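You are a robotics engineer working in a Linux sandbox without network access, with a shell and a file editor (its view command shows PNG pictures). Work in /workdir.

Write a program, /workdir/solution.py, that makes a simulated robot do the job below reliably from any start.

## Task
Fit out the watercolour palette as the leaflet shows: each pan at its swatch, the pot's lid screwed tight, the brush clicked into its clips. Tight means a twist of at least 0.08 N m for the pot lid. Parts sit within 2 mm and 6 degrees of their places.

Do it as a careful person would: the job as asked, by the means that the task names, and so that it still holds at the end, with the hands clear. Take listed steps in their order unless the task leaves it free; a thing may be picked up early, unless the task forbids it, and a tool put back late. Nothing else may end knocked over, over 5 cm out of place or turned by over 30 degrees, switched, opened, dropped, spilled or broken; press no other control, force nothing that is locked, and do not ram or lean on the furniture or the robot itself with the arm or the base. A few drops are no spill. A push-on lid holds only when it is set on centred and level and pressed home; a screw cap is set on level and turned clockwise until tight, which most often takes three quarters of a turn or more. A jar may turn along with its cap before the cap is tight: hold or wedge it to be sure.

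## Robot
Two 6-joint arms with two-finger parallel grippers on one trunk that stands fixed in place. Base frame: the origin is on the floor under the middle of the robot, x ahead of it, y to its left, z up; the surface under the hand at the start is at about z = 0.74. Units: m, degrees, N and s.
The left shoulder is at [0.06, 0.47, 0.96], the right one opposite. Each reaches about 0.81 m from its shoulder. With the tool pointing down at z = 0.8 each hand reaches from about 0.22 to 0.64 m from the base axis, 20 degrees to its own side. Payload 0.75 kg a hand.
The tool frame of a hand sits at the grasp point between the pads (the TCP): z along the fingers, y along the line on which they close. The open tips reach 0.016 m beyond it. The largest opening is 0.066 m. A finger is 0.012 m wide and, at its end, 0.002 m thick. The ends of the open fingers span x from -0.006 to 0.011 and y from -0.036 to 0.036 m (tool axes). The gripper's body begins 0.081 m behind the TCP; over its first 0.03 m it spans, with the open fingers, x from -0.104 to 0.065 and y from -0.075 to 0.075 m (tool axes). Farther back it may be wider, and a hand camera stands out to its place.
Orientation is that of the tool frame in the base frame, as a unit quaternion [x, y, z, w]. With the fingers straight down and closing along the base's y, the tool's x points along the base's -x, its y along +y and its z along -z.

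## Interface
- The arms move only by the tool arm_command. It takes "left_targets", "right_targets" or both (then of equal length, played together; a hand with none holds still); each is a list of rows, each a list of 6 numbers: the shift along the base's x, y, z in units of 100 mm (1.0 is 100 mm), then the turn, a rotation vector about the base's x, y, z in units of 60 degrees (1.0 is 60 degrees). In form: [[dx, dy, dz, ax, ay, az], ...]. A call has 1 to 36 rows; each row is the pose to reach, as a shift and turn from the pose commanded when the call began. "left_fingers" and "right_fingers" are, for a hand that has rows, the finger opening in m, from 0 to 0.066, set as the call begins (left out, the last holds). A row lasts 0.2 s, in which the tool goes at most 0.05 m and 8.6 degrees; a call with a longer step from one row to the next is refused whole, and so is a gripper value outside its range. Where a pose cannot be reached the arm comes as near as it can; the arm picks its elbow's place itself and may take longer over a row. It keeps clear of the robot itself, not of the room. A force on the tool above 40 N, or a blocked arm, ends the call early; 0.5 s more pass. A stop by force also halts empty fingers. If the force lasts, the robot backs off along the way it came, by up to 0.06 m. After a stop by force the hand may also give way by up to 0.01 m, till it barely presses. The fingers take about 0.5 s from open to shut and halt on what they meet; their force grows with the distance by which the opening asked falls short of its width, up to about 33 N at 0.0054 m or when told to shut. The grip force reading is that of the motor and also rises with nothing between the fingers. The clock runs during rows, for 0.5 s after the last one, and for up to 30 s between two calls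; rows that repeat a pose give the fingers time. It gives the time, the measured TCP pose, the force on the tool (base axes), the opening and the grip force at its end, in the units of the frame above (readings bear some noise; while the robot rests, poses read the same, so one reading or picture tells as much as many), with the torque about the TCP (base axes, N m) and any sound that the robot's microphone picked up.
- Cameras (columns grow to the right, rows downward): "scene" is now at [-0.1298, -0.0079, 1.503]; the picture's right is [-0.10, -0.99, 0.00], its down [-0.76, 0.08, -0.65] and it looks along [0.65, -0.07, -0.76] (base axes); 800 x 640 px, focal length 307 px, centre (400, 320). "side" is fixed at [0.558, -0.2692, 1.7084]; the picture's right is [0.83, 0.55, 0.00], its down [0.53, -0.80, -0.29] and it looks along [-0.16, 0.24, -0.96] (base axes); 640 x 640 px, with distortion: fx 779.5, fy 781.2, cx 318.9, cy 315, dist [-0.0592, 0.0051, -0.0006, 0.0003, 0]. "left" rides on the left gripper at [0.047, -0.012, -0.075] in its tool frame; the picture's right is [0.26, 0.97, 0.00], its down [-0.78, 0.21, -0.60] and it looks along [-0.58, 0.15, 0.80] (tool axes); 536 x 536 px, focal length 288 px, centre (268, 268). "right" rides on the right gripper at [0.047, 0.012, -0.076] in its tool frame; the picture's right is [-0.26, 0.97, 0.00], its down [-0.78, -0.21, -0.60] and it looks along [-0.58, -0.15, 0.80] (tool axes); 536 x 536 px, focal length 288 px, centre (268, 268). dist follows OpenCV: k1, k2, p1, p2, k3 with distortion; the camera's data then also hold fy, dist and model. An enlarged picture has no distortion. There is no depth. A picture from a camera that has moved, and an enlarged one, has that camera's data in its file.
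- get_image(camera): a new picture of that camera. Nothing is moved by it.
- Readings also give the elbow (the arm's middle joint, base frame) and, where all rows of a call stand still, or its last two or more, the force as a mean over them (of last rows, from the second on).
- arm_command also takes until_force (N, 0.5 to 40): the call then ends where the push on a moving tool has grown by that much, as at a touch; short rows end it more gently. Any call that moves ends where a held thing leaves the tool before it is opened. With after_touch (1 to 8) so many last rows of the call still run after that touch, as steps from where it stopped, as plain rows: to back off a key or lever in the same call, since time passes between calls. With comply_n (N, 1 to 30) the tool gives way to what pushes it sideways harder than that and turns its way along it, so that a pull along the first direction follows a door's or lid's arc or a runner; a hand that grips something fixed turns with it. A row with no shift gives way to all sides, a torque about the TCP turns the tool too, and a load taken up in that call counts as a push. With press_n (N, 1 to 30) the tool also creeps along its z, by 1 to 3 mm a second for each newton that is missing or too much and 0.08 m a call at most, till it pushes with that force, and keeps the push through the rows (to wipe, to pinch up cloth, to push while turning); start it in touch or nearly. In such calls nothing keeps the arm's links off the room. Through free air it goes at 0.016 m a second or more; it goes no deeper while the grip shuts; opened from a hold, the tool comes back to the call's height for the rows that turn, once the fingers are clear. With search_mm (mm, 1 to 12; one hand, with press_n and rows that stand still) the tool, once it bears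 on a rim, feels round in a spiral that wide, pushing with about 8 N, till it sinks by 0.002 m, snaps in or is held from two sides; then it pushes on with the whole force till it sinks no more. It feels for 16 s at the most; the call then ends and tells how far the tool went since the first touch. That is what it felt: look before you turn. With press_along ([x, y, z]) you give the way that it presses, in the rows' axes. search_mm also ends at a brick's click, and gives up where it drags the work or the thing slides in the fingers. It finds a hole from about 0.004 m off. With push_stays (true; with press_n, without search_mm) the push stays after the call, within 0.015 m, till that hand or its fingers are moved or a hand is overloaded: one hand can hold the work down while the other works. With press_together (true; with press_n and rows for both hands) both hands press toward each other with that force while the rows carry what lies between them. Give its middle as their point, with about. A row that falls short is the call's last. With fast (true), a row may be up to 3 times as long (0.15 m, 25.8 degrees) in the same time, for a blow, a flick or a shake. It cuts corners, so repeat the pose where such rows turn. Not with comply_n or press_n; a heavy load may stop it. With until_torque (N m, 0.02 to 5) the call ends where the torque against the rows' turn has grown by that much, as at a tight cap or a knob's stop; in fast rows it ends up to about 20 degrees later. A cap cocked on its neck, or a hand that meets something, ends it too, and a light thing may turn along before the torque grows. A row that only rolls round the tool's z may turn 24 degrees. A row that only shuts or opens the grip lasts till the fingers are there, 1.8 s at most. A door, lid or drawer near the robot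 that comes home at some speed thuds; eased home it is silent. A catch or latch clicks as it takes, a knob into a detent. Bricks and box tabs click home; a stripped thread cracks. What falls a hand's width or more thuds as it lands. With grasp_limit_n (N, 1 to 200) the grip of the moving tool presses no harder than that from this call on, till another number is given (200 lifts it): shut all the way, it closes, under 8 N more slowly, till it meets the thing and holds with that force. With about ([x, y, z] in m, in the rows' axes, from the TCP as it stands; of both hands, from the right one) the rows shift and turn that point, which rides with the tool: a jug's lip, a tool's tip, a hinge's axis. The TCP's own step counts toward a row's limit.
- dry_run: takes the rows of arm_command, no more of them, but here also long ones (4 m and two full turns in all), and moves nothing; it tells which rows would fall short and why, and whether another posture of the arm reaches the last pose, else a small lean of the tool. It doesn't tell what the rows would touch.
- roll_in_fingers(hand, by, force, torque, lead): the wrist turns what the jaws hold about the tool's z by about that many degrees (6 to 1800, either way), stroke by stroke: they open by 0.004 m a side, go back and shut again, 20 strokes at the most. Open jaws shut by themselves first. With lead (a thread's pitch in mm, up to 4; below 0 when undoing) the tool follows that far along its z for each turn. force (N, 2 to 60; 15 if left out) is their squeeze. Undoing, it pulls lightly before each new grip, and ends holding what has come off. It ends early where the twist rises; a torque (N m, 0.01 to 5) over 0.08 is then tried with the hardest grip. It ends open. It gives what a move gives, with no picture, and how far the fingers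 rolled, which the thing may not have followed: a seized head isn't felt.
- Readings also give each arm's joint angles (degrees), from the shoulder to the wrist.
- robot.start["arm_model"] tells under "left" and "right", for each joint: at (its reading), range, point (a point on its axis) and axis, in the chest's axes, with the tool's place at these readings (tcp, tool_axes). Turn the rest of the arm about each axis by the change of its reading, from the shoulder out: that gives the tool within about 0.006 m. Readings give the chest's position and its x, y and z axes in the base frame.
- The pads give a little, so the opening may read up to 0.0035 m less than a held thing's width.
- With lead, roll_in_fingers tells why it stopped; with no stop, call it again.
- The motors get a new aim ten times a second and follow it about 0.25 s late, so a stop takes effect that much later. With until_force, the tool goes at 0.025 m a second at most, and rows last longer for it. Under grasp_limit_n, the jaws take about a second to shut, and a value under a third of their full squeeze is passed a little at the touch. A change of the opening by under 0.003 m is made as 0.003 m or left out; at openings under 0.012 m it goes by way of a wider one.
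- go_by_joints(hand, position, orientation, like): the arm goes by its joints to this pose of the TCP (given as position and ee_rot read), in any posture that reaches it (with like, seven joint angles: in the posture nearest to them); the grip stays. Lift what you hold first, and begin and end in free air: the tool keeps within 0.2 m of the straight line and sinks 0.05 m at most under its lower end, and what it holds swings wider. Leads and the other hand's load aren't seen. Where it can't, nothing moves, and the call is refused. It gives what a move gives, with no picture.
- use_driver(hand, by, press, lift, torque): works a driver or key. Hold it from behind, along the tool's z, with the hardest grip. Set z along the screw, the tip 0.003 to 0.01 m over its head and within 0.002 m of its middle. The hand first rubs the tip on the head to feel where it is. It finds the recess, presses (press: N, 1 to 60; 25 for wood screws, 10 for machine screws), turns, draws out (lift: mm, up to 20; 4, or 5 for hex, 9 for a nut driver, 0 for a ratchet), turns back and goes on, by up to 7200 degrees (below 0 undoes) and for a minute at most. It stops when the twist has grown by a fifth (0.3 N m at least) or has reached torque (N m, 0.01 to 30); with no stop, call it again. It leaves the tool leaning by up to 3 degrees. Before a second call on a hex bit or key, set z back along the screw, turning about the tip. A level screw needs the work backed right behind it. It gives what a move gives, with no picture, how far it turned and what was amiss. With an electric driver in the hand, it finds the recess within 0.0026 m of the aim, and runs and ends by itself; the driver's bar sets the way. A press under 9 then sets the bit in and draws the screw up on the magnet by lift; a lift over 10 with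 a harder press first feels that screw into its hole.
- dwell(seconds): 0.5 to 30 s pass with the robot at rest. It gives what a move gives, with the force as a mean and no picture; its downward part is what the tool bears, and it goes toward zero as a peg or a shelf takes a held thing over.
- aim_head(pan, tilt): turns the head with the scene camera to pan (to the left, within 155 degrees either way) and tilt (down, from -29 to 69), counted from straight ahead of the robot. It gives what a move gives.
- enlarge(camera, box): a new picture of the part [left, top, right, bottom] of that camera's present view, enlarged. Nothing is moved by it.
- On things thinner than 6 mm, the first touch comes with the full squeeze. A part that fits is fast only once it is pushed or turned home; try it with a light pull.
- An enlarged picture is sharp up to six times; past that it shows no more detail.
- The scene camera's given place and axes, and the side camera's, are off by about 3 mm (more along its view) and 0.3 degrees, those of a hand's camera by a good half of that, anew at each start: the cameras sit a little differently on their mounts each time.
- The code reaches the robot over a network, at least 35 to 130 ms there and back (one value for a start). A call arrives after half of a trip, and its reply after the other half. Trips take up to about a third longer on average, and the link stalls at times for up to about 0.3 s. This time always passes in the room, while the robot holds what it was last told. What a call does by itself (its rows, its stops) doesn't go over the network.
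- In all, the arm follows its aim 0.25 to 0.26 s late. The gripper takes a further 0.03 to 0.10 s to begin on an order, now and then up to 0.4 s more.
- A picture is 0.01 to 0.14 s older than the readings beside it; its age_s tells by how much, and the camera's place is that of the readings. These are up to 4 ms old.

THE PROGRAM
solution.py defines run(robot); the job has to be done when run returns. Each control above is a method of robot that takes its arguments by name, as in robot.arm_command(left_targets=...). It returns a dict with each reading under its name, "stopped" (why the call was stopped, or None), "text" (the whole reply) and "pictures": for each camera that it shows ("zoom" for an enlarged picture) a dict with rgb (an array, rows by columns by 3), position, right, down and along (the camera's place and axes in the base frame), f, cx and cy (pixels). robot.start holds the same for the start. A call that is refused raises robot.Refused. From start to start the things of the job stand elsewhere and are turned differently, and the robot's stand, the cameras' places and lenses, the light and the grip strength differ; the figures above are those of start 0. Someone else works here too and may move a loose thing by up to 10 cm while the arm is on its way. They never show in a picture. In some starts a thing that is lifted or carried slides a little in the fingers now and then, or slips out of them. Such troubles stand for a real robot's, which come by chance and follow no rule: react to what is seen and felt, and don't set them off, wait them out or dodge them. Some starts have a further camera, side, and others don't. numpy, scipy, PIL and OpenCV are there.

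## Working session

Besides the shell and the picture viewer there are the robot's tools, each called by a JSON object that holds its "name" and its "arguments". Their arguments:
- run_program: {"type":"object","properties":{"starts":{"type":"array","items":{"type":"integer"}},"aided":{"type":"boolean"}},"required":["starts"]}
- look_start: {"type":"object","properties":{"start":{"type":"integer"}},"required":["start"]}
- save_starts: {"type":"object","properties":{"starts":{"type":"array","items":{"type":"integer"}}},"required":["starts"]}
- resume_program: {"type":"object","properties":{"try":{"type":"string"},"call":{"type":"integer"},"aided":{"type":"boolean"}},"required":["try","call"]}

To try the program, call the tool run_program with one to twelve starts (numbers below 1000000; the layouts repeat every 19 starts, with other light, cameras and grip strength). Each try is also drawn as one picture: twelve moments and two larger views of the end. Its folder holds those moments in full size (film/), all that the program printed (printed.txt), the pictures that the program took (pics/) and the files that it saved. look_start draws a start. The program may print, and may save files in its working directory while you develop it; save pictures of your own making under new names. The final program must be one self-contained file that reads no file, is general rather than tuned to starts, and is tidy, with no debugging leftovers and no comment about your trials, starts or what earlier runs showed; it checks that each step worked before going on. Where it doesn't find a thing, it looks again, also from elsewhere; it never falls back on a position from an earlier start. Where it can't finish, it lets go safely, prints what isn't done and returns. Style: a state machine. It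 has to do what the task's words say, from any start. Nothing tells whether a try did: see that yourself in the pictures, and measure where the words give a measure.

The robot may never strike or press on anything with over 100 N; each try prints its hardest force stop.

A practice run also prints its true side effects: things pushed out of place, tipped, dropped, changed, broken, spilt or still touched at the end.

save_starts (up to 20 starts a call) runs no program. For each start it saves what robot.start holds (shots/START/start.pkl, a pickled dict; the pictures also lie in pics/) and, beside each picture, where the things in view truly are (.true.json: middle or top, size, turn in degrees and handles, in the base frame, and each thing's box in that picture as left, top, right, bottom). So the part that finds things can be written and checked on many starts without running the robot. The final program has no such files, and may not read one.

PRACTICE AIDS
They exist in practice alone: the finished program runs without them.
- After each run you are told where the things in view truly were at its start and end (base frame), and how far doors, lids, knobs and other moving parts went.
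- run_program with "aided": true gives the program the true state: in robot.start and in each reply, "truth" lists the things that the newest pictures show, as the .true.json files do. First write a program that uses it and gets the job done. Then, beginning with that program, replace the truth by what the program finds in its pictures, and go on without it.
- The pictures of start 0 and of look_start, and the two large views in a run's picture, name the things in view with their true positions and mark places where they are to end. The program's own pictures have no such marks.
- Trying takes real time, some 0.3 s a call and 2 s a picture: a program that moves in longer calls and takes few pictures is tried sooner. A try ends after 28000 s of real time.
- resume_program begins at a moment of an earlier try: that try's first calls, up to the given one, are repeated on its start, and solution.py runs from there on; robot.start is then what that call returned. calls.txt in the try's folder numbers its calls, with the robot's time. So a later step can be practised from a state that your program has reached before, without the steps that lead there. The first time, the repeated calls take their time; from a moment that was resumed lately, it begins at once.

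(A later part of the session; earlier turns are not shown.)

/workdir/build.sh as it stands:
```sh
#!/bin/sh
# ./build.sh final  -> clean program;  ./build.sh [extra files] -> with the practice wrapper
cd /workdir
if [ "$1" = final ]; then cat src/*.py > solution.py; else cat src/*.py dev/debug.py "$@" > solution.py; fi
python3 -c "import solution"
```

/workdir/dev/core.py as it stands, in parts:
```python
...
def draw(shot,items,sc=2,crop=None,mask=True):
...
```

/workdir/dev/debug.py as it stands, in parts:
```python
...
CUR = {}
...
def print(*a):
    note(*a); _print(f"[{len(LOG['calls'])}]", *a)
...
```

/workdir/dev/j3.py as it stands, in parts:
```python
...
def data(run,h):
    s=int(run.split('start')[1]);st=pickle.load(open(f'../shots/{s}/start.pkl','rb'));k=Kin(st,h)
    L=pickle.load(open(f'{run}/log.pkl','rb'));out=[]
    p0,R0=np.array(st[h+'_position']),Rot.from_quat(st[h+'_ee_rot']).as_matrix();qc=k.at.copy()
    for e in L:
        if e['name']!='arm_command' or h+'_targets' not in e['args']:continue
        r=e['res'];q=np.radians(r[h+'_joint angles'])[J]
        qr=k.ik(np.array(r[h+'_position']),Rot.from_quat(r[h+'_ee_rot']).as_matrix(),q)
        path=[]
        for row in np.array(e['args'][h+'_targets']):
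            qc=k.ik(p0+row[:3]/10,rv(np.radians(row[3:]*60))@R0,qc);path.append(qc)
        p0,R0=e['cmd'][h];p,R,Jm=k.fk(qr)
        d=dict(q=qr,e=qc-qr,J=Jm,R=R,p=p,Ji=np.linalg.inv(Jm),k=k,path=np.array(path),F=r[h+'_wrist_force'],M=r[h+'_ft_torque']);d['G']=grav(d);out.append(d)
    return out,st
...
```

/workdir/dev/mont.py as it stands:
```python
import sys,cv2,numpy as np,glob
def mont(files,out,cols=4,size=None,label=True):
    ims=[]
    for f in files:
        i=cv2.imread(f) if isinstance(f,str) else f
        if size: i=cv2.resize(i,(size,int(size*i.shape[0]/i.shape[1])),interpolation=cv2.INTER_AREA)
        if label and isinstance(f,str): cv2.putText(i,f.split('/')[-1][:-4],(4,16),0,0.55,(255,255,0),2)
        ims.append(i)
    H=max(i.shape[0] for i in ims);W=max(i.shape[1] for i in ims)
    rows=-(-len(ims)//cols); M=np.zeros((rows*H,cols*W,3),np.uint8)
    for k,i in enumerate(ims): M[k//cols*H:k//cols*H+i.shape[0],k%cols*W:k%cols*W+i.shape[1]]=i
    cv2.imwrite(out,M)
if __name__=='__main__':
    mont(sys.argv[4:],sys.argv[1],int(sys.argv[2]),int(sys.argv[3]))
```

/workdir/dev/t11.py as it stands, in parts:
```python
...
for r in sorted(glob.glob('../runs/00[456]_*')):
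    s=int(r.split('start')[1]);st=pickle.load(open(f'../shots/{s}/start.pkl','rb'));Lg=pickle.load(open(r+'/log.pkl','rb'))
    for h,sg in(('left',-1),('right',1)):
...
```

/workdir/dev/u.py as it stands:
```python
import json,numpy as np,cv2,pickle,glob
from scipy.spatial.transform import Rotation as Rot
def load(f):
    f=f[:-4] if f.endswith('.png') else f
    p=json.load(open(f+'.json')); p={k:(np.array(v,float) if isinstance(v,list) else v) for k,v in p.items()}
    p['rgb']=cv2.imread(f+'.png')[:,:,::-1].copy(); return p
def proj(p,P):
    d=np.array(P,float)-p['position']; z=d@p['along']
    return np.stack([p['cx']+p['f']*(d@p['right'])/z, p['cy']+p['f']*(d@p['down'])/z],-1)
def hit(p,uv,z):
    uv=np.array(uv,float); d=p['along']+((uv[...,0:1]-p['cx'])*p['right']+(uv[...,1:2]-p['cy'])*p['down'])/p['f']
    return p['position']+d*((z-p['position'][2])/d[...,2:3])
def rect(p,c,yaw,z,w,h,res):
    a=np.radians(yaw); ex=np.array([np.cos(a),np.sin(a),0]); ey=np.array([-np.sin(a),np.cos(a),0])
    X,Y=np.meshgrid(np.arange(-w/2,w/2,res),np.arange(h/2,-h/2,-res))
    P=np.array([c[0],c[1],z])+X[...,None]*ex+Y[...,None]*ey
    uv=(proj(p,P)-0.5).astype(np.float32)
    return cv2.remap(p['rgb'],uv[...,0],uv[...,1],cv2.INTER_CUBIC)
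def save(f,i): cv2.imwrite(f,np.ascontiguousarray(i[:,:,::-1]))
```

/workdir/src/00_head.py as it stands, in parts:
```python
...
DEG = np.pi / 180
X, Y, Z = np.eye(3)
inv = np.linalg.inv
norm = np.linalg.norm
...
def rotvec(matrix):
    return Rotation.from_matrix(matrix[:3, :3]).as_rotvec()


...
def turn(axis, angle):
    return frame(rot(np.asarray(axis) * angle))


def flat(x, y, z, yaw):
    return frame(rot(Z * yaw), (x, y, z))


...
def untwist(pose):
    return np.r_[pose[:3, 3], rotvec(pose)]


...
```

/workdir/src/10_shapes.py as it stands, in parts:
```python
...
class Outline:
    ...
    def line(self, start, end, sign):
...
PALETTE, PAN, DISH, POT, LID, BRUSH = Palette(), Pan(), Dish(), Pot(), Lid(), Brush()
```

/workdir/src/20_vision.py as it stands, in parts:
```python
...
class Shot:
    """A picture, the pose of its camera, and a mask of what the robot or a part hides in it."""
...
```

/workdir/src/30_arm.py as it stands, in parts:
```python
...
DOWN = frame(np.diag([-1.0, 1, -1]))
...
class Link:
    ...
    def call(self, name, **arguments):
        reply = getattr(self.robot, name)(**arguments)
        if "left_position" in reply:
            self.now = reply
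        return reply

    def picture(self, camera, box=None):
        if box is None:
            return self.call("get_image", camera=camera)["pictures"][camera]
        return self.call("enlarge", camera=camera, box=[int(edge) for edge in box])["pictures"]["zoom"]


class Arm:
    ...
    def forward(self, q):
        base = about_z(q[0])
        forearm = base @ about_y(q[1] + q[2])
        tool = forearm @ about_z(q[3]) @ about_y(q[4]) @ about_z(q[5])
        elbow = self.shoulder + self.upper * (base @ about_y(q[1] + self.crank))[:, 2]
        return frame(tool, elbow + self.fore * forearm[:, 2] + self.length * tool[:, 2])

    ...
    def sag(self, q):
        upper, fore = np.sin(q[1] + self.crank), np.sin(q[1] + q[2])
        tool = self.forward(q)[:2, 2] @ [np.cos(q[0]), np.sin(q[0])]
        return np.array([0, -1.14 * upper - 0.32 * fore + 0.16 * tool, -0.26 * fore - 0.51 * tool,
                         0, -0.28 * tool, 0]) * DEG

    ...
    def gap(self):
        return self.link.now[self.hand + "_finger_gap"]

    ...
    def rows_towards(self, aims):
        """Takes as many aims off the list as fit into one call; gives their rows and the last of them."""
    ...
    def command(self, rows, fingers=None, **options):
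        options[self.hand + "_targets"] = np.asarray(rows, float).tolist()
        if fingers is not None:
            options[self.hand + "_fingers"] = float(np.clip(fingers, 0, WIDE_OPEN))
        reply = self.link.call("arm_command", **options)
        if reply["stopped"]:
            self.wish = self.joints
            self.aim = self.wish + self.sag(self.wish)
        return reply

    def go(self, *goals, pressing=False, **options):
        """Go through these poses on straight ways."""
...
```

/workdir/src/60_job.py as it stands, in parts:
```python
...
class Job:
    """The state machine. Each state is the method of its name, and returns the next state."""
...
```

```bash
cd /workdir; cat > dev/show.py <<'E'
# show.py RUN from to [scale crop cols] : overlay fits ;  show.py RUN -c from to : calls
from core import *
r=glob.glob(f'/workdir/runs/{sys.argv[1]}*')[0];L=pickle.load(open(r+'/log.pkl','rb'))
if sys.argv[2]=='-c':
    for e in L['calls'][int(sys.argv[3])-1:int(sys.argv[4])]:
        h='left' if 'left_targets' in e['args'] or e['args'].get('camera')=='left' or e['args'].get('hand')=='left' else 'right';a=e['arms'][h];R=e['res']
        if e['name']=='get_image':
            print(e['n'],'pic',h[0],*[f"{f['shape']} {f['support']:.2f}/{f['seen']:.2f} d{untwist(inv(f['guess'])@f['pose'])*[1e3,1e3,1e3,57,57,57]}" for f in L['fits'] if f['n']==e['n']]);continue
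        off=a['pose'][:3,3]-a['wish'][:3,3]
        print(e['n'],e['state'],'/'.join(x for x in e['fn'][-4:] if x not in('command','follow','g',e['state'],'run')),h[0],len(e['args'].get(h+'_targets',[])),a['pose'][:3,3]*1e3,'off',(off*1e3).round(1),f"{norm(rotvec(a['pose']@inv(a['wish'])))/DEG:.1f}d",'F',np.round(R.get(h+'_wrist_force',0)),'gap',R.get(h+'_finger_gap'),R.get('stopped') or '')
    sys.exit()
a,b=int(sys.argv[2]),int(sys.argv[3]);sc=float(sys.argv[4]) if len(sys.argv)>4 else .75;cols=int(sys.argv[5]) if len(sys.argv)>5 else 4
SH=dict(Palette=PALETTE,Pan=PAN,Dish=DISH,Pot=POT,Lid=LID,Brush=BRUSH);ims=[]
for f in sorted(glob.glob(r+'/pics/*.png'),key=lambda f:int(os.path.basename(f).split('_')[0])):
    n=int(os.path.basename(f).split('_')[0])
    if not a<=n<=b or not f.endswith(('left.png','right.png')): continue
    F=[x for x in L['fits'] if x['n']==n and x['shape'] in SH];sh=Shot(load(f),F[0]['cam'] if F else None)
    i=draw(sh,[(SH[x['shape']],x['pose']) for x in F],sc,mask=False)
    cv2.putText(i,f"{n} "+' '.join(f"{x['support']:.2f}" for x in F),(4,i.shape[0]-8),0,.55,(0,255,255),2);ims.append(i)
cols=min(cols,len(ims));ims+=[ims[0]*0]*(-len(ims)%cols)
cv2.imwrite('/workdir/v/a.png',np.vstack([np.hstack(ims[i:i+cols]) for i in range(0,len(ims),cols)]))
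E
cat runs/007_start0/notes.txt; python3 dev/show.py 007 -c 6 75; python3 dev/show.py 007 20 75 .65
```

```text
[6] survey missing []
[15] plan yellow pan left lean 0 x0 cost 0.0 [429.78 194.94 753.28] 
[41] yellow pan 1.0 [-0.01  0.02 -0.91] 0.5495340732795385
[41] plan orange pan left lean 10 x0 cost 0.1 [384.91 134.63 753.52] 
[75] orange pan 1.0 [ 0.2   0.13 -0.75] 0.7118835403300289
[75] plan red pan left lean 10 x0 cost 0.3 [518.66 130.43 753.28] 
[109] red pan 1.0 [ 0.23  0.3  -1.03] 0.2848198531863568
6 survey head_shot/picture r 0 [ 280.6 -423.4  960.1] off [ 0.6 -0.4  0.1] 0.2d F 0 gap None 
7 calibrate travel/go l 20 [334.7 -52.1 904.5] off [-1.1 -0.  -0.8] 0.5d F [-6. 15. -2.] gap 0.0659 
8 pic l Palette 0.86/0.77 d[-11.09 -14.59 -10.4   -4.06  -2.7    7.33] Palette 1.00/0.83 d[-0.02  0.1  -0.05  0.22 -0.03  0.01]
9 calibrate travel/go l 17 [429.94  40.92 901.97] off [ 1.8  0.7 -3.3] 0.5d F [ 10. -10.  -2.] gap 0.0659 
10 pic l Palette 0.96/0.90 d[ 0.94 -0.08  0.97 -0.36  0.11 -0.06] Palette 0.98/0.90 d[-0.03 -0.05 -0.02  0.07 -0.01 -0.01]
11 calibrate travel/go l 18 [278.67 420.29 960.65] off [-1.3 -2.7  0.6] 0.4d F [ 6. -2.  0.] gap 0.0659 
12 calibrate travel/go r 17 [377.6 -51.6 923.2] off [-0.5  0.5 -0.8] 0.3d F [-7. -9. -0.] gap 0.0659 
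13 pic r Palette 1.00/0.71 d[ 3.02 -9.28  0.74 -2.14  1.15 -3.39] Palette 0.98/0.75 d[-0.01 -0.04 -0.02  0.06  0.   -0.01]
14 calibrate travel/go r 18 [ 427.49 -103.46  921.81] off [-0.6 -1.4 -2.2] 0.8d F [10. 10. -0.] gap 0.0659 
15 pic r Palette 1.00/0.89 d[ 0.78  0.12 -0.62 -0.19 -0.19 -0.01] Palette 1.00/0.87 d[-0.01 -0.03 -0.01  0.04 -0.03 -0.  ]
16 pick travel/go r 18 [ 278.37 -422.26  959.95] off [-1.6  0.7 -0.1] 0.2d F [ 6.  1. -0.] gap 0.0659 
17 pick set_fingers l 1 [276.86 420.84 959.82] off [-3.1 -2.2 -0.2] 0.6d F [ 5. -0.  1.] gap 0.0449 
18 pick travel/go l 15 [431.37 196.36 798.46] off [-0.9 -1.4  2.2] 0.4d F [-6.  5.  0.] gap 0.0449 
19 pic l Pan 1.00/1.00 d[-2.01 -1.43  1.08  0.14  0.24  0.07]
20 pick go l 1 [433.77 195.53 778.72] off [1.7 0.2 3.4] 0.4d F [-3.  3.  3.] gap 0.0449 
21 pick settle/go l 1 [433.3  193.83 775.93] off [ 1.3 -1.5  0.6] 0.7d F [1. 1. 2.] gap 0.0449 
22 pick settle/go l 1 [430.5  195.01 773.32] off [-1.5 -0.3 -2. ] 0.4d F [-7.  4.  2.] gap 0.0449 
23 pick settle/go l 1 [432.79 196.1  775.28] off [ 0.8  0.8 -0.1] 0.3d F [-1.  0. -6.] gap 0.0449 
24 pic l Pan 1.00/1.00 d[ 0.26  0.09 -0.32 -0.04 -0.15 -0.03]
25 pick go l 1 [433.11 195.88 764.53] off [1.  0.3 2.5] 0.5d F [ 2. -1.  2.] gap 0.0449 
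26 pick settle/go l 1 [431.5  195.8  761.39] off [-0.6  0.2 -0.6] 0.1d F [-5.  4.  2.] gap 0.0449 
27 pick set_fingers l 1 [431.03 195.74 760.68] off [-1.1  0.1 -1.4] 0.1d F [-4.  3.  2.] gap 0.0353 
28 insert travel/go l 11 [424.45  46.93 790.96] off [-1.6 -2.1  1.8] 0.7d F [-9. 10.  0.] gap 0.0353 
29 pic l Pan 0.97/0.67 d[-0.36 -0.06  0.51 -0.11  0.26 -0.05] Palette 1.00/0.15 d[ 1.98  0.51  0.56 -0.18  0.05  0.08]
30 insert go l 3 [425.44  49.75 775.2 ] off [-0.8  1.4 -3.8] 0.5d F [ 4. -5.  0.] gap 0.0353 
31 insert settle/go l 1 [425.35  49.79 774.97] off [-0.9  1.5 -4. ] 0.6d F [ 1. -2. -5.] gap 0.0353 
32 insert settle/go l 1 [426.38  48.74 778.79] off [ 0.2  0.4 -0.2] 0.4d F [ 5. -7. -4.] gap 0.0353 
33 pic l Pan 0.99/0.66 d[-0.13 -0.11  0.22 -0.14  0.11  0.07] Palette 1.00/0.12 d[ 0.17  0.12  0.56 -0.22 -0.02  0.03]
34 insert settle/go l 1 [428.34  45.62 781.84] off [ 2.2 -2.7  4.1] 0.9d F [-6.  7.  1.] gap 0.0353 
35 insert settle/go l 1 [426.63  47.33 779.58] off [ 0.5 -1.   1.9] 0.3d F [ 0. -1.  2.] gap 0.0353 
36 insert settle/go l 1 [425.82  48.61 778.49] off [-0.3  0.3  0.8] 0.3d F [ 5. -6.  0.] gap 0.0353 
37 insert settle/go l 1 [427.06  50.43 777.09] off [ 1.   2.1 -0.6] 0.7d F [ 6. -6.  0.] gap 0.0353 
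38 insert go l 10 [426.02  47.19 773.62] off [ 0.  -0.5  4.7] 0.5d F [-9.  8.  2.] gap 0.0353 
39 insert let_go/set_fingers l 1 [426.07  47.14 773.22] off [ 0.1 -0.5  4.2] 0.5d F [-9. 10.  1.] gap 0.0422 
40 insert let_go/go l 2 [426.25  47.51 806.87] off [ 0.2  0.4 -1.3] 0.7d F [-1.  0. -4.] gap 0.0422 
41 pic l Pan 1.00/1.00 d[ 1.01  0.85 -0.91  0.24  0.34 -0.56] Palette 1.00/0.21 d[-1.02 -0.65  0.2  -0.07  0.07  0.12]
42 pick set_fingers l 1 [426.98  46.82 809.54] off [ 0.9 -0.3  1.4] 0.4d F [ 7. -8. -3.] gap 0.0454 
43 pick travel/go l 26 [387.58 128.76 796.47] off [ 0.2 -0.4  0. ] 0.4d F [ 7. -8. -4.] gap 0.0454 
44 pick travel/go l 2 [387.69 128.98 796.56] off [ 0.3 -0.2  0.1] 0.5d F [ 7. -8. -4.] gap 0.0454 
45 pic l Pan 1.00/1.00 d[-0.23  0.33  0.56 -0.14 -0.05  0.02]
46 pick go l 1 [387.88 130.41 776.43] off [0.7 1.6 1.4] 0.0d F [ 2. -1.  2.] gap 0.0454 
47 pick settle/go l 1 [387.45 127.12 774.76] off [ 0.3 -1.7 -0.2] 0.3d F [-7.  6.  2.] gap 0.0454 
48 pick settle/go l 1 [386.01 129.45 775.29] off [-1.1  0.6  0.3] 0.4d F [ 3. -3. -3.] gap 0.0454 
49 pic l Pan 1.00/1.00 d[-0.24  0.27 -0.3  -0.21 -0.09  0.02]
50 pick settle/go l 1 [386.81 130.39 775.37] off [-0.2  1.9  0.1] 0.5d F [ 4. -5. -4.] gap 0.0454 
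51 pick settle/go l 1 [387.6  129.84 775.31] off [0.6 1.3 0. ] 0.4d F [ 3. -3. -3.] gap 0.0454 
52 pick settle/go l 1 [387.31 128.02 775.35] off [ 0.3 -0.5  0.1] 0.5d F [ 4. -4. -3.] gap 0.0454 
53 pick go l 1 [387.54 126.85 763.91] off [ 0.5 -1.6  2.2] 0.3d F [-6.  8.  2.] gap 0.0454 
54 pick settle/go l 1 [388.4  127.97 761.98] off [ 1.4 -0.5  0.3] 0.4d F [ 2. -2.  2.] gap 0.0454 
55 pick settle/go l 1 [386.33 130.44 761.67] off [-0.7  2.  -0. ] 0.6d F [-1.  2.  2.] gap 0.0454 
56 pick settle/go l 1 [386.24 130.43 761.59] off [-0.8  1.9 -0.1] 0.6d F [ 0. -1. -1.] gap 0.0454 
57 pick settle/go l 1 [385.92 127.34 760.59] off [-1.1 -1.1 -1.1] 0.2d F [ 8. -9. -3.] gap 0.0454 
58 pick set_fingers l 1 [385.8  127.24 760.78] off [-1.2 -1.3 -0.9] 0.3d F [ 6. -6. -0.] gap 0.0353 
59 insert travel/go l 27 [426.19  22.93 802.55] off [ 0.7 -0.7 13. ] 0.5d F [-8.  9.  1.] gap 0.0353 
60 insert travel/go l 2 [425.83  22.97 792.93] off [ 0.4 -0.6  3.4] 0.4d F [ 2. -2.  3.] gap 0.0353 
61 pic l Pan 0.99/0.69 d[-0.05 -0.04 -0.01 -0.09  0.07 -0.1 ] Palette 1.00/0.18 d[-0.1  -0.41  0.09 -0.21  0.1   0.02]
62 insert go l 3 [425.86  24.7  779.04] off [ 0.9  0.2 -0.3] 0.5d F [ 3. -3.  1.] gap 0.0353 
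63 insert settle/go l 1 [424.45  24.11 777.37] off [-0.5 -0.4 -2. ] 0.4d F [  8. -10.  -3.] gap 0.0353 
64 insert settle/go l 1 [425.03  26.17 777.71] off [ 0.   1.6 -1.7] 0.4d F [  9. -10.  -4.] gap 0.0353 
65 insert settle/go l 1 [425.75  25.49 781.34] off [0.8 0.9 2. ] 0.4d F [-5.  5. -1.] gap 0.0353 
66 insert settle/go l 1 [424.74  22.81 781.87] off [-0.3 -1.7  2.5] 0.3d F [ 2. -3.  2.] gap 0.0353 
67 pic l Pan 0.99/0.69 d[-0.06 -0.03  0.15 -0.14 -0.22 -0.04] Palette 1.00/0.18 d[-0.1   0.04  0.23 -0.1  -0.06 -0.1 ]
68 insert settle/go l 1 [424.94  23.43 780.37] off [-0.2 -1.4  2.3] 0.4d F [ 3. -2.  2.] gap 0.0353 
69 insert settle/go l 1 [425.95  26.41 778.02] off [ 0.8  1.6 -0. ] 0.4d F [ 1. -2.  3.] gap 0.0353 
70 insert settle/go l 1 [425.05  25.34 776.76] off [-0.   0.5 -1.3] 0.5d F [-8.  8.  2.] gap 0.0353 
71 insert settle/go l 1 [425.64  24.54 777.15] off [ 0.5 -0.3 -0.9] 0.3d F [  8. -10.  -4.] gap 0.0353 
72 insert go l 10 [425.38  23.15 773.39] off [ 0.3 -0.9  3.8] 0.6d F [-9.  9.  1.] gap 0.0353 
73 insert let_go/set_fingers l 1 [424.57  22.8  773.63] off [-0.5 -1.3  4. ] 0.3d F [-8.  8.  2.] gap 0.0422 
74 insert let_go/go l 2 [425.85  23.32 806.56] off [ 1.3  0.5 -2.1] 0.6d F [ 0.  0. -5.] gap 0.0422 
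75 pic l Pan 1.00/0.69 d[ 0.04  0.51 -0.55 -0.37  0.55 -0.39] Palette 0.99/0.23 d[-0.25 -0.46  0.29 -0.08  0.    0.14]
```

View /workdir/v/a.png

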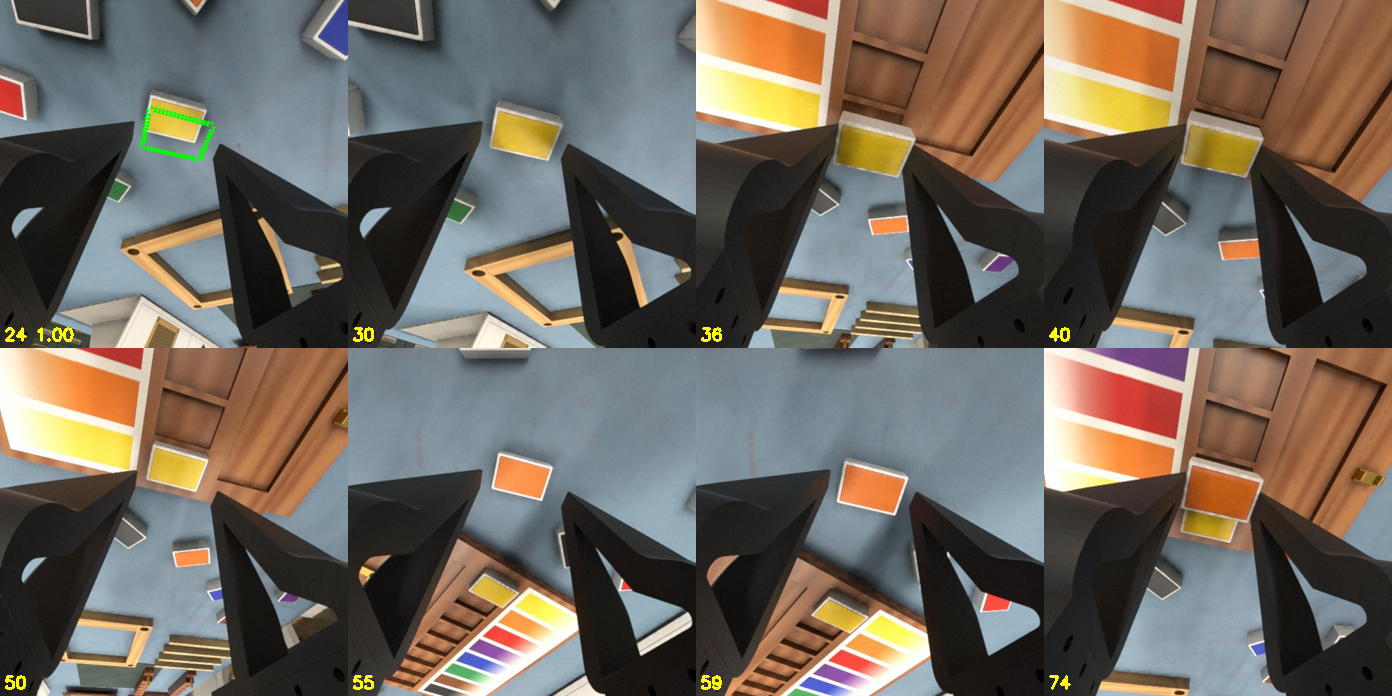

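```bash
cd /workdir; sed -n 15,26p runs/007_start0/calls.txt; ls runs/007_start0/pics/*.png | sed -n 5,16p | xargs -n1 basename | tr '\n' ' '; cat > dev/x2.py <<'E'
def exp(self):
    CUR["job"] = self
    rng = np.random.default_rng(1); D = []
    arm = self.arms[0]
    arm.go(flat(.3,.3,.95,0) @ DOWN)
    for pose in (flat(.42, .05, .83, 1.5) @ DOWN @ turn(Y, .2), flat(.35, .25, .83, 0.) @ DOWN):
        arm.go(pose)
        def rec(kind):
            D.append((kind, self.link.now["time"], arm.aim.copy(), arm.sag(arm.aim), arm.joints))
        rec("go")
        for k in range(3):
            arm.command([np.zeros(6)]); rec("wait")
        base = arm.aim.copy()
        for k in range(36):
            step = rng.normal(size=6) * np.array([.25, .7, .55, .3, .4, .3]) * DEG
            target = base + step
            n = (1, 3)[k % 2]
            rows, reached = arm.rows_towards(list(np.linspace(arm.aim, target, n + 1)[1:]))
            arm.command(rows); arm.aim = reached; rec("step")
            arm.command([np.zeros(6)]); rec("wait")
            if k % 6 == 0:
                self.link.call("dwell", seconds=2); rec("dwell")
    pickle.dump(D, open("D.pkl", "wb"))
Job.run = exp
E
./build.sh dev/x2.py
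```

```text
15 41.7 s get_image
16 45.9 s arm_command
17 46.9 s arm_command
18 50.5 s arm_command
19 50.5 s get_image
20 51.3 s arm_command
21 52.1 s arm_command
22 52.8 s arm_command
23 53.6 s arm_command
24 53.6 s get_image
25 54.4 s arm_command
26 55.2 s arm_command
005_scene.png 006_zoom.png 007_zoom.png 010_left.png 012_left.png 016_right.png 019_right.png 024_left.png 030_left.png 036_left.png 040_left.png 050_left.png 
```

{"name": "run_program", "arguments": {"starts": [0], "aided": true}}

```text
start 0: the program ran to its end; ended at 171 s after 165 calls; force stops 0; side effects: none; picture: runs/008_start0/film.png
truly, at the start (base frame, m): watercolour palette middle [0.425, -0.052, 0.748], turned -90.0 degrees; paint pan middle [0.427, 0.194, 0.747], turned -132.0 degrees; paint pan middle [0.382, 0.134, 0.747], turned -66.0 degrees; paint pan middle [0.515, 0.13, 0.747], turned 42.0 degrees; paint pan middle [0.24, 0.167, 0.747], turned -173.0 degrees; paint pan middle [0.324, 0.186, 0.747], turned 129.0 degrees; paint pan middle [0.503, 0.217, 0.747], turned -152.0 degrees; paint pan middle [0.281, 0.253, 0.747], turned -100.0 degrees; paint pan middle [0.452, 0.117, 0.747], turned 52.0 degrees; mixing dish middle [0.52, -0.226, 0.748], turned 1.0 degrees; water pot middle [0.397, -0.234, 0.759], turned -22.0 degrees; pot lid middle [0.31, -0.332, 0.746], turned 164.0 degrees; travel brush middle [0.239, -0.191, 0.752], turned -101.0 degrees; brush rest middle [0.24, -0.187, 0.746], turned -101.0 degrees; mould rib middle [0.282, 0.355, 0.747], turned -90.0 degrees; mould rib middle [0.282, 0.4, 0.747], turned -90.0 degrees
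truly, at the end (base frame, m): watercolour palette middle [0.425, -0.052, 0.748], turned -90.0 degrees; paint pan middle [0.427, 0.194, 0.747], turned -132.0 degrees; paint pan middle [0.382, 0.134, 0.747], turned -66.0 degrees; paint pan middle [0.515, 0.13, 0.747], turned 42.0 degrees; paint pan middle [0.24, 0.167, 0.747], turned -173.0 degrees; paint pan middle [0.324, 0.186, 0.747], turned 129.0 degrees; paint pan middle [0.503, 0.217, 0.747], turned -152.0 degrees; paint pan middle [0.281, 0.253, 0.747], turned -100.0 degrees; paint pan middle [0.452, 0.117, 0.747], turned 52.0 degrees; mixing dish middle [0.52, -0.226, 0.748], turned 1.0 degrees; water pot middle [0.397, -0.234, 0.759], turned -22.0 degrees; pot lid middle [0.31, -0.332, 0.746], turned 164.0 degrees; travel brush middle [0.239, -0.191, 0.752], turned -101.0 degrees; mould rib middle [0.282, 0.355, 0.747], turned -90.0 degrees; mould rib middle [0.282, 0.4, 0.747], turned -90.0 degrees; deckle frame middle [0.47, 0.405, 0.746], turned -90.0 degrees
```

```bash
cd /workdir; cat > dev/t15.py <<'E'
from core import *
import matplotlib; matplotlib.use('Agg'); import matplotlib.pyplot as plt
D=pickle.load(open(glob.glob(f'/workdir/runs/{sys.argv[1]}*/D.pkl')[0],'rb'))
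t=np.array([d[1] for d in D]);A=np.array([d[2]-d[3] for d in D])/DEG;Q=np.array([d[4] for d in D])/DEG;K=[d[0] for d in D]
n=len(D)//2
fig,ax=plt.subplots(6,1,figsize=(16,11))
for j in range(6):
    m=A[4:n,j].mean();ax[j].step(t[:n]-.0,A[:n,j]-m,'b',where='pre');ax[j].plot(t[:n],Q[:n,j]-m,'r.-');ax[j].grid()
plt.tight_layout();plt.savefig('/workdir/v/a.png',dpi=90)
E
python3 dev/t15.py 008 2>&1 | tail -3
```

```text
    import matplotlib; matplotlib.use('Agg'); import matplotlib.pyplot as plt
    ^^^^^^^^^^^^^^^^^
ModuleNotFoundError: No module named 'matplotlib'
```

```bash
cd /workdir; cat > dev/plot.py <<'E'
import numpy as np,cv2
def panel(series,w=700,h=220,title='',lim=None):
    # series: (x,y,colour,line?)
    X=np.concatenate([s[0] for s in series]);Y=np.concatenate([s[1] for s in series])
    x0,x1,y0,y1=lim or (X.min(),X.max(),Y.min(),Y.max());im=np.full((h,w,3),255,np.uint8)
    f=lambda x,y:(int(40+(x-x0)/(x1-x0+1e-9)*(w-50)),int(h-15-(y-y0)/(y1-y0+1e-9)*(h-30)))
    for v in np.linspace(y0,y1,5): cv2.line(im,f(x0,v),f(x1,v),(225,225,225));cv2.putText(im,f'{v:.2f}',(0,f(x0,v)[1]+3),0,.35,(0,0,0))
    for v in np.linspace(x0,x1,5): cv2.line(im,f(v,y0),f(v,y1),(225,225,225));cv2.putText(im,f'{v:.2f}',(f(v,y0)[0]-22,h-3),0,.35,(0,0,0))
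    for x,y,c,l in series:
        P=[f(a,b) for a,b in zip(x,y)]
        if l: cv2.polylines(im,[np.array(P)],False,c,1,cv2.LINE_AA)
        if l!=1:
            for p in P: cv2.circle(im,p,2,c,-1)
    cv2.putText(im,title,(45,12),0,.45,(0,0,0));return im
def sheet(ims,cols):
    ims=list(ims)+[ims[0]*0]*(-len(ims)%cols);cv2.imwrite('/workdir/v/a.png',np.vstack([np.hstack(ims[i:i+cols]) for i in range(0,len(ims),cols)]))
E
cat > dev/t15.py <<'E'
from core import *
from plot import *
D=pickle.load(open(glob.glob(f'/workdir/runs/{sys.argv[1]}*/D.pkl')[0],'rb'))
t=np.array([d[1] for d in D]);A=np.array([d[2]-d[3] for d in D])/DEG;Q=np.array([d[4] for d in D])/DEG;K=[d[0] for d in D]
n=len(D)//2;ims=[]
for j in range(6):
    m=A[4:n,j].mean();ims.append(panel([(np.repeat(t[:n],2)[:-2]+0*t[0] if 0 else np.repeat(t[:n],2)[1:-1]-0,np.repeat(A[1:n,j]-m,2),(255,0,0),1),(t[:n],Q[:n,j]-m,(0,0,255),2)],1400,170,f'joint {j}'))
sheet(ims,1)
E
python3 dev/t15.py 008 2>&1 | tail -3
```

```text
(no output)
```

View /workdir/v/a.png

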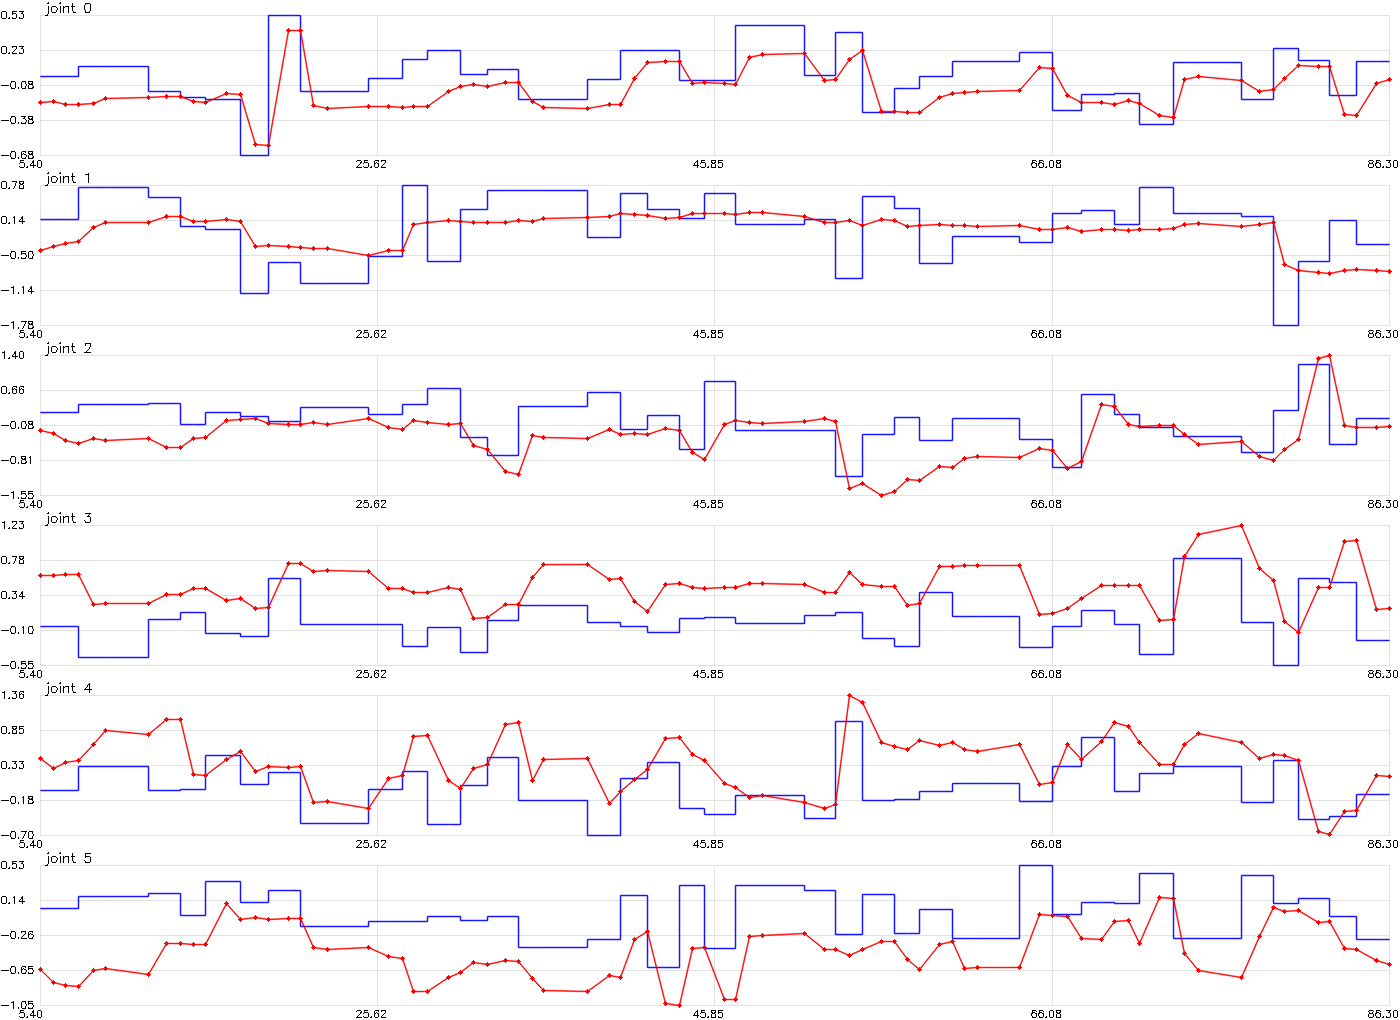

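```bash
cd /workdir; cat > dev/t16.py <<'E'
from core import *
r=glob.glob(f'/workdir/runs/{sys.argv[1]}*')[0];L=pickle.load(open(r+'/log.pkl','rb'))
for e in L['calls'][1:34]:
    R=e['res'];rows=e['args'].get('left_targets')
    print(e['n'],R['time'],e['name'][:5],len(rows or []),(np.array(rows[-1])*[100,100,100,60,60,60]).round(1) if rows and any(rows[-1]) else '',np.array(R['left_position'])*1000,R['left_ee_rot'],R['left_joint angles'],np.array(R['right_position'])*1000)
print(L['calls'][5]['res']['text'])
E
python3 dev/t16.py 008
```

```text
2 5.4 arm_c 14 [ 122.3 -254.  -115.2   -9.7   10.3   85.3] [420.   48.2 832.8] [-0.679, 0.728, -0.067, -0.068] [46.7, 43.0, 0.0, 68.6, 9.0, 61.0, 128.8] [ 375.2 -180.7 1000.7]
3 6.2 arm_c 1  [420.5  47.8 832.4] [-0.68, 0.727, -0.068, -0.068] [46.7, 43.1, 0.0, 68.3, 9.0, 61.0, 128.9] [ 375.2 -180.8 1000.7]
4 6.9 arm_c 1  [420.6  47.4 832.6] [-0.68, 0.727, -0.068, -0.068] [46.7, 43.1, 0.0, 68.3, 9.0, 61.0, 128.9] [ 375.2 -180.8 1000.7]
5 7.7 arm_c 1  [420.7  47.3 832.6] [-0.68, 0.727, -0.068, -0.068] [46.7, 43.2, 0.0, 68.3, 9.0, 61.0, 128.9] [ 375.2 -180.8 1000.7]
6 8.6 arm_c 1 [-2.6  2.1 -6.5  0.5  1.   0. ] [418.6  47.9 829.6] [-0.68, 0.727, -0.063, -0.071] [46.7, 43.4, 0.0, 68.3, 9.4, 61.3, 128.8] [ 375.2 -180.8 1000.6]
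7 9.3 arm_c 1  [418.5  48.6 829. ] [-0.68, 0.727, -0.061, -0.071] [46.7, 43.5, 0.0, 68.3, 9.4, 61.5, 128.8] [ 375.2 -180.8 1000.6]
8 11.9 dwell 0  [418.5  48.7 828.7] [-0.681, 0.727, -0.061, -0.071] [46.7, 43.5, 0.0, 68.3, 9.4, 61.5, 128.8] [ 375.1 -180.8 1000.6]
9 13.0 arm_c 3 [ 0.4 -1.3  1.5 -0.  -0.7 -0.4] [418.8  49.  828.5] [-0.678, 0.729, -0.06, -0.07] [46.7, 43.6, 0.0, 68.3, 9.2, 61.5, 128.6] [ 375.1 -180.8 1000.5]
10 13.8 arm_c 1  [418.8  49.  828.5] [-0.678, 0.729, -0.06, -0.07] [46.7, 43.6, 0.0, 68.3, 9.2, 61.5, 128.6] [ 375.1 -180.8 1000.5]
11 14.6 arm_c 1 [ 2.3 -2.7  7.5 -0.7 -0.7  0.2] [420.1  47.6 828.6] [-0.678, 0.729, -0.066, -0.069] [46.7, 43.6, 0.0, 68.3, 9.2, 60.9, 128.6] [ 375.1 -180.8 1000.5]
12 15.3 arm_c 1  [420.   47.6 828.6] [-0.678, 0.729, -0.066, -0.069] [46.7, 43.6, 0.0, 68.3, 9.2, 60.9, 128.6] [ 375.1 -180.8 1000.5]
13 16.6 arm_c 3 [-2.8  1.4 -0.9  0.3  0.6 -0.4] [418.3  49.7 826.4] [-0.676, 0.731, -0.061, -0.07] [46.7, 43.5, 0.0, 68.8, 9.2, 61.0, 128.3] [ 375.1 -180.8 1000.5]
14 17.4 arm_c 1  [418.   50.  826.5] [-0.677, 0.73, -0.06, -0.07] [46.7, 43.5, 0.0, 68.8, 9.2, 61.1, 128.3] [ 375.1 -180.8 1000.5]
15 18.3 arm_c 1 [-0.7 -6.2 11.9 -1.2 -1.1 -0.2] [415.9  45.7 830.9] [-0.674, 0.732, -0.066, -0.071] [47.1, 43.1, 0.0, 68.7, 9.3, 61.0, 128.3] [ 375.1 -180.8 1000.5]
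16 19.1 arm_c 1  [416.   45.5 831.2] [-0.674, 0.732, -0.066, -0.071] [47.1, 43.1, 0.0, 68.7, 9.4, 61.0, 128.3] [ 375.1 -180.8 1000.5]
17 20.3 arm_c 3 [ 9.7 10.  -5.1  0.9 -0.1  0.8] [424.6  52.8 831.3] [-0.679, 0.728, -0.067, -0.066] [46.1, 43.1, 0.0, 68.6, 8.9, 61.0, 128.1] [ 375.1 -180.8 1000.5]
18 21.0 arm_c 1  [424.6  52.8 831.5] [-0.679, 0.728, -0.067, -0.066] [46.1, 43.1, 0.0, 68.6, 8.9, 61.0, 128.1] [ 375.1 -180.8 1000.5]
19 21.8 arm_c 1 [-4.7 -6.6  2.7 -0.9 -0.1  0. ] [420.9  47.3 831.8] [-0.677, 0.729, -0.071, -0.067] [46.7, 43.1, 0.0, 68.6, 8.9, 60.5, 128.6] [ 375.1 -180.8 1000.5]
20 22.6 arm_c 1  [420.8  47.1 831.9] [-0.677, 0.729, -0.071, -0.067] [46.7, 43.0, 0.0, 68.6, 8.9, 60.5, 128.6] [ 375.1 -180.8 1000.5]
21 25.1 dwell 0  [420.9  47.2 832.6] [-0.677, 0.729, -0.072, -0.067] [46.8, 43.0, 0.0, 68.7, 8.9, 60.5, 128.6] [ 375.1 -180.8 1000.5]
22 26.3 arm_c 3 [-0.6  2.  -4.3  0.6  0.6 -0. ] [419.9  47.2 832.6] [-0.678, 0.728, -0.069, -0.069] [46.8, 42.9, 0.0, 68.7, 9.1, 60.7, 128.8] [ 375.1 -180.8 1000.5]
23 27.1 arm_c 1  [419.9  47.1 832.8] [-0.678, 0.728, -0.069, -0.069] [46.8, 42.9, 0.0, 68.6, 9.1, 60.7, 128.8] [ 375.1 -180.8 1000.6]
24 27.8 arm_c 1 [ -2.8   3.9 -13.7   1.1   1.4   0.2] [416.9  49.9 827. ] [-0.681, 0.726, -0.058, -0.07] [46.7, 43.5, 0.0, 68.6, 9.2, 61.5, 129.0] [ 375.1 -180.8 1000.6]
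25 28.6 arm_c 1  [417.   49.8 826.9] [-0.681, 0.726, -0.058, -0.07] [46.7, 43.6, 0.0, 68.6, 9.2, 61.5, 129.0] [ 375.1 -180.8 1000.6]
26 29.9 arm_c 3 [ 3.9 -1.7 11.8 -1.1 -1.5  0.1] [419.9  49.1 827. ] [-0.681, 0.726, -0.064, -0.069] [46.6, 43.6, 0.0, 68.6, 9.2, 60.8, 128.9] [ 375.1 -180.8 1000.6]
27 30.6 arm_c 1  [420.4  49.1 827.1] [-0.681, 0.726, -0.065, -0.069] [46.6, 43.5, 0.0, 68.6, 9.2, 60.7, 128.8] [ 375.1 -180.8 1000.6]
28 31.4 arm_c 1 [-1.2 -3.3 -3.6  0.1  0.6 -0.1] [420.8  47.2 829.9] [-0.681, 0.726, -0.067, -0.072] [46.6, 43.5, 0.0, 68.1, 9.5, 61.0, 128.8] [ 375.1 -180.8 1000.6]
29 32.2 arm_c 1  [420.8  47.  830.2] [-0.681, 0.726, -0.067, -0.072] [46.6, 43.5, 0.0, 68.1, 9.5, 61.0, 128.8] [ 375.1 -180.8 1000.6]
30 33.3 arm_c 3 [ 0.9  1.3 -1.7  0.5 -0.  -0.2] [421.6  47.1 832.4] [-0.68, 0.727, -0.066, -0.071] [46.6, 43.5, 0.0, 67.6, 9.3, 61.6, 128.7] [ 375.1 -180.8 1000.6]
31 34.1 arm_c 1  [421.7  47.  832.4] [-0.68, 0.727, -0.066, -0.071] [46.6, 43.5, 0.0, 67.6, 9.3, 61.6, 128.7] [ 375.1 -180.8 1000.6]
32 34.9 arm_c 1 [-3.7  1.3 -5.4  0.5  0.2  0.1] [420.4  47.9 828.3] [-0.68, 0.727, -0.066, -0.068] [46.7, 43.6, 0.0, 68.3, 9.0, 60.8, 128.9] [ 375.1 -180.8 1000.6]
33 35.6 arm_c 1  [419.6  48.6 827.8] [-0.68, 0.727, -0.063, -0.067] [46.7, 43.6, 0.0, 68.3, 8.9, 61.1, 129.0] [ 375.1 -180.8 1000.6]
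34 38.2 dwell 0  [419.6  48.5 827.8] [-0.68, 0.727, -0.063, -0.067] [46.7, 43.6, 0.0, 68.2, 8.9, 61.2, 129.0] [ 375.1 -180.8 1000.7]
time: 8.6
left_position: [0.4186, 0.0479, 0.8296]
left_ee_rot: [-0.68, 0.727, -0.063, -0.071]
left_wrist_force: [-2.4, 1.5, 1.2]
left_ft_torque: [-0.15, -0.17, -0.01]
left_finger_gap: 0.0659
left_grip_force: 0.1
left_joint angles: [46.7, 43.4, 0.0, 68.3, 9.4, 61.3, 128.8]
left_elbow: [0.231, 0.2879, 1.1368]
right_position: [0.3752, -0.1808, 1.0006]
right_ee_rot: [-0.002, 1.0, -0.005, -0.006]
right_wrist_force: [1.5, 1.5, 1.1]
right_ft_torque: [-0.1, 0.13, -0.01]
right_finger_gap: 0.0659
right_grip_force: 0.1
right_joint angles: [42.5, 14.5, 0.0, 82.1, 0.1, 84.3, 42.2]
right_elbow: [0.158, -0.3801, 1.2351]
left joints allow a turn about the tool's z of: [300.0, -40.0]
chest position: [0.0001, 0.0, 0.9599]
chest axes: [[1.0, 0.0, 0.0], [0.0, 1.0, 0.0], [0.0, 0.0, 1.0]]
head pan, tilt: [-5.9, 49.4]
```

```bash
cd /workdir; cat > dev/x2.py <<'E'
def exp(self):
    CUR["job"] = self
    D = []
    arm = self.arms[0]
    pose = flat(.42, .05, .83, 1.5) @ DOWN @ turn(Y, .2)
    arm.go(pose); a0 = arm.aim.copy(); P = arm.forward(a0)
    print(arm.joints / DEG)
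    r = self.link.call("go_by_joints", hand="left", position=P[:3, 3].tolist(), orientation=Rotation.from_matrix(P[:3, :3]).as_quat().tolist())
    print(arm.joints / DEG, a0 / DEG, r["text"][:60], r["text"][-200:])
    def rec(kind):
        D.append((kind, self.link.now["time"], arm.aim.copy(), arm.sag(arm.aim), arm.joints))
    rec("go")
    for k in range(10):
        arm.command([np.zeros(6)]); rec("wait")
    amp = np.array([.4, 1.4, 1.2, .7, .9, .7]) * DEG
    for k in range(1, 97):
        target = a0 + amp * (2 / np.pi) * np.arcsin(np.sin(k * 2 * np.pi / 32))
        rows, reached = arm.rows_towards([target])
        arm.command(rows); arm.aim = reached; rec("step")
    for k in range(15):
        arm.command([np.zeros(6)]); rec("wait")
    pickle.dump(D + D, open("D.pkl", "wb"))
Job.run = exp
E
./build.sh dev/x2.py
```

```text
(no output)
```

{"name": "run_program", "arguments": {"starts": [0], "aided": true}}

```text
start 0: the program ran to its end; ended at 98 s after 123 calls; force stops 0; side effects: none; picture: runs/009_start0/film.png
truly, at the start (base frame, m): watercolour palette middle [0.425, -0.052, 0.748], turned -90.0 degrees; paint pan middle [0.427, 0.194, 0.747], turned -132.0 degrees; paint pan middle [0.382, 0.134, 0.747], turned -66.0 degrees; paint pan middle [0.515, 0.13, 0.747], turned 42.0 degrees; paint pan middle [0.24, 0.167, 0.747], turned -173.0 degrees; paint pan middle [0.324, 0.186, 0.747], turned 129.0 degrees; paint pan middle [0.503, 0.217, 0.747], turned -152.0 degrees; paint pan middle [0.281, 0.253, 0.747], turned -100.0 degrees; paint pan middle [0.452, 0.117, 0.747], turned 52.0 degrees; mixing dish middle [0.52, -0.226, 0.748], turned 1.0 degrees; water pot middle [0.397, -0.234, 0.759], turned -22.0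 degrees; pot lid middle [0.31, -0.332, 0.746], turned 164.0 degrees; travel brush middle [0.239, -0.191, 0.752], turned -101.0 degrees; brush rest middle [0.24, -0.187, 0.746], turned -101.0 degrees; mould rib middle [0.282, 0.355, 0.747], turned -90.0 degrees; mould rib middle [0.282, 0.4, 0.747], turned -90.0 degrees
truly, at the end (base frame, m): watercolour palette middle [0.425, -0.052, 0.748], turned -90.0 degrees; paint pan middle [0.427, 0.194, 0.747], turned -132.0 degrees; paint pan middle [0.382, 0.134, 0.747], turned -66.0 degrees; paint pan middle [0.515, 0.13, 0.747], turned 42.0 degrees; paint pan middle [0.24, 0.167, 0.747], turned -173.0 degrees; paint pan middle [0.324, 0.186, 0.747], turned 129.0 degrees; paint pan middle [0.503, 0.217, 0.747], turned -152.0 degrees; paint pan middle [0.281, 0.253, 0.747], turned -100.0 degrees; paint pan middle [0.452, 0.117, 0.747], turned 52.0 degrees; mixing dish middle [0.52, -0.226, 0.748], turned 1.0 degrees; water pot middle [0.397, -0.234, 0.759], turned -22.0 degrees; pot lid middle [0.31, -0.332, 0.746], turned 164.0 degrees; travel brush middle [0.239, -0.191, 0.752], turned -101.0 degrees; brush rest middle [0.24, -0.187, 0.746], turned -101.0 degrees; palette leaflet middle [0.719, -0.065, 0.873], turned -88.0 degrees; mould rib middle [0.282, 0.355, 0.747], turned -90.0 degrees
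[1] [ -46.46   42.78   68.99   -9.39   60.89 -128.42]
[2] [ -46.33   42.82   69.06   -9.76   59.88 -128.36] [ -46.24   42.38   68.52   -9.88   60.11 -128.22] time: 4.2
left_position: [0.4225, 0.048, 0.8323]
left_ee_rot .6, 0.0, 82.1, 0.1, 84.3, 42.2]
right_elbow: [0.158, -0.3801, 1.2351]
chest position: [0.0001, 0.0, 0.9599]
chest axes: [[1.0, 0.0, 0.0], [0.0, 1.0, 0.0], [0.0, 0.0, 1.0]]
head pan, tilt: [-5.9, 49.4]
```

```bash
cd /workdir; python3 dev/t15.py 009
```

```text
(no output)
```

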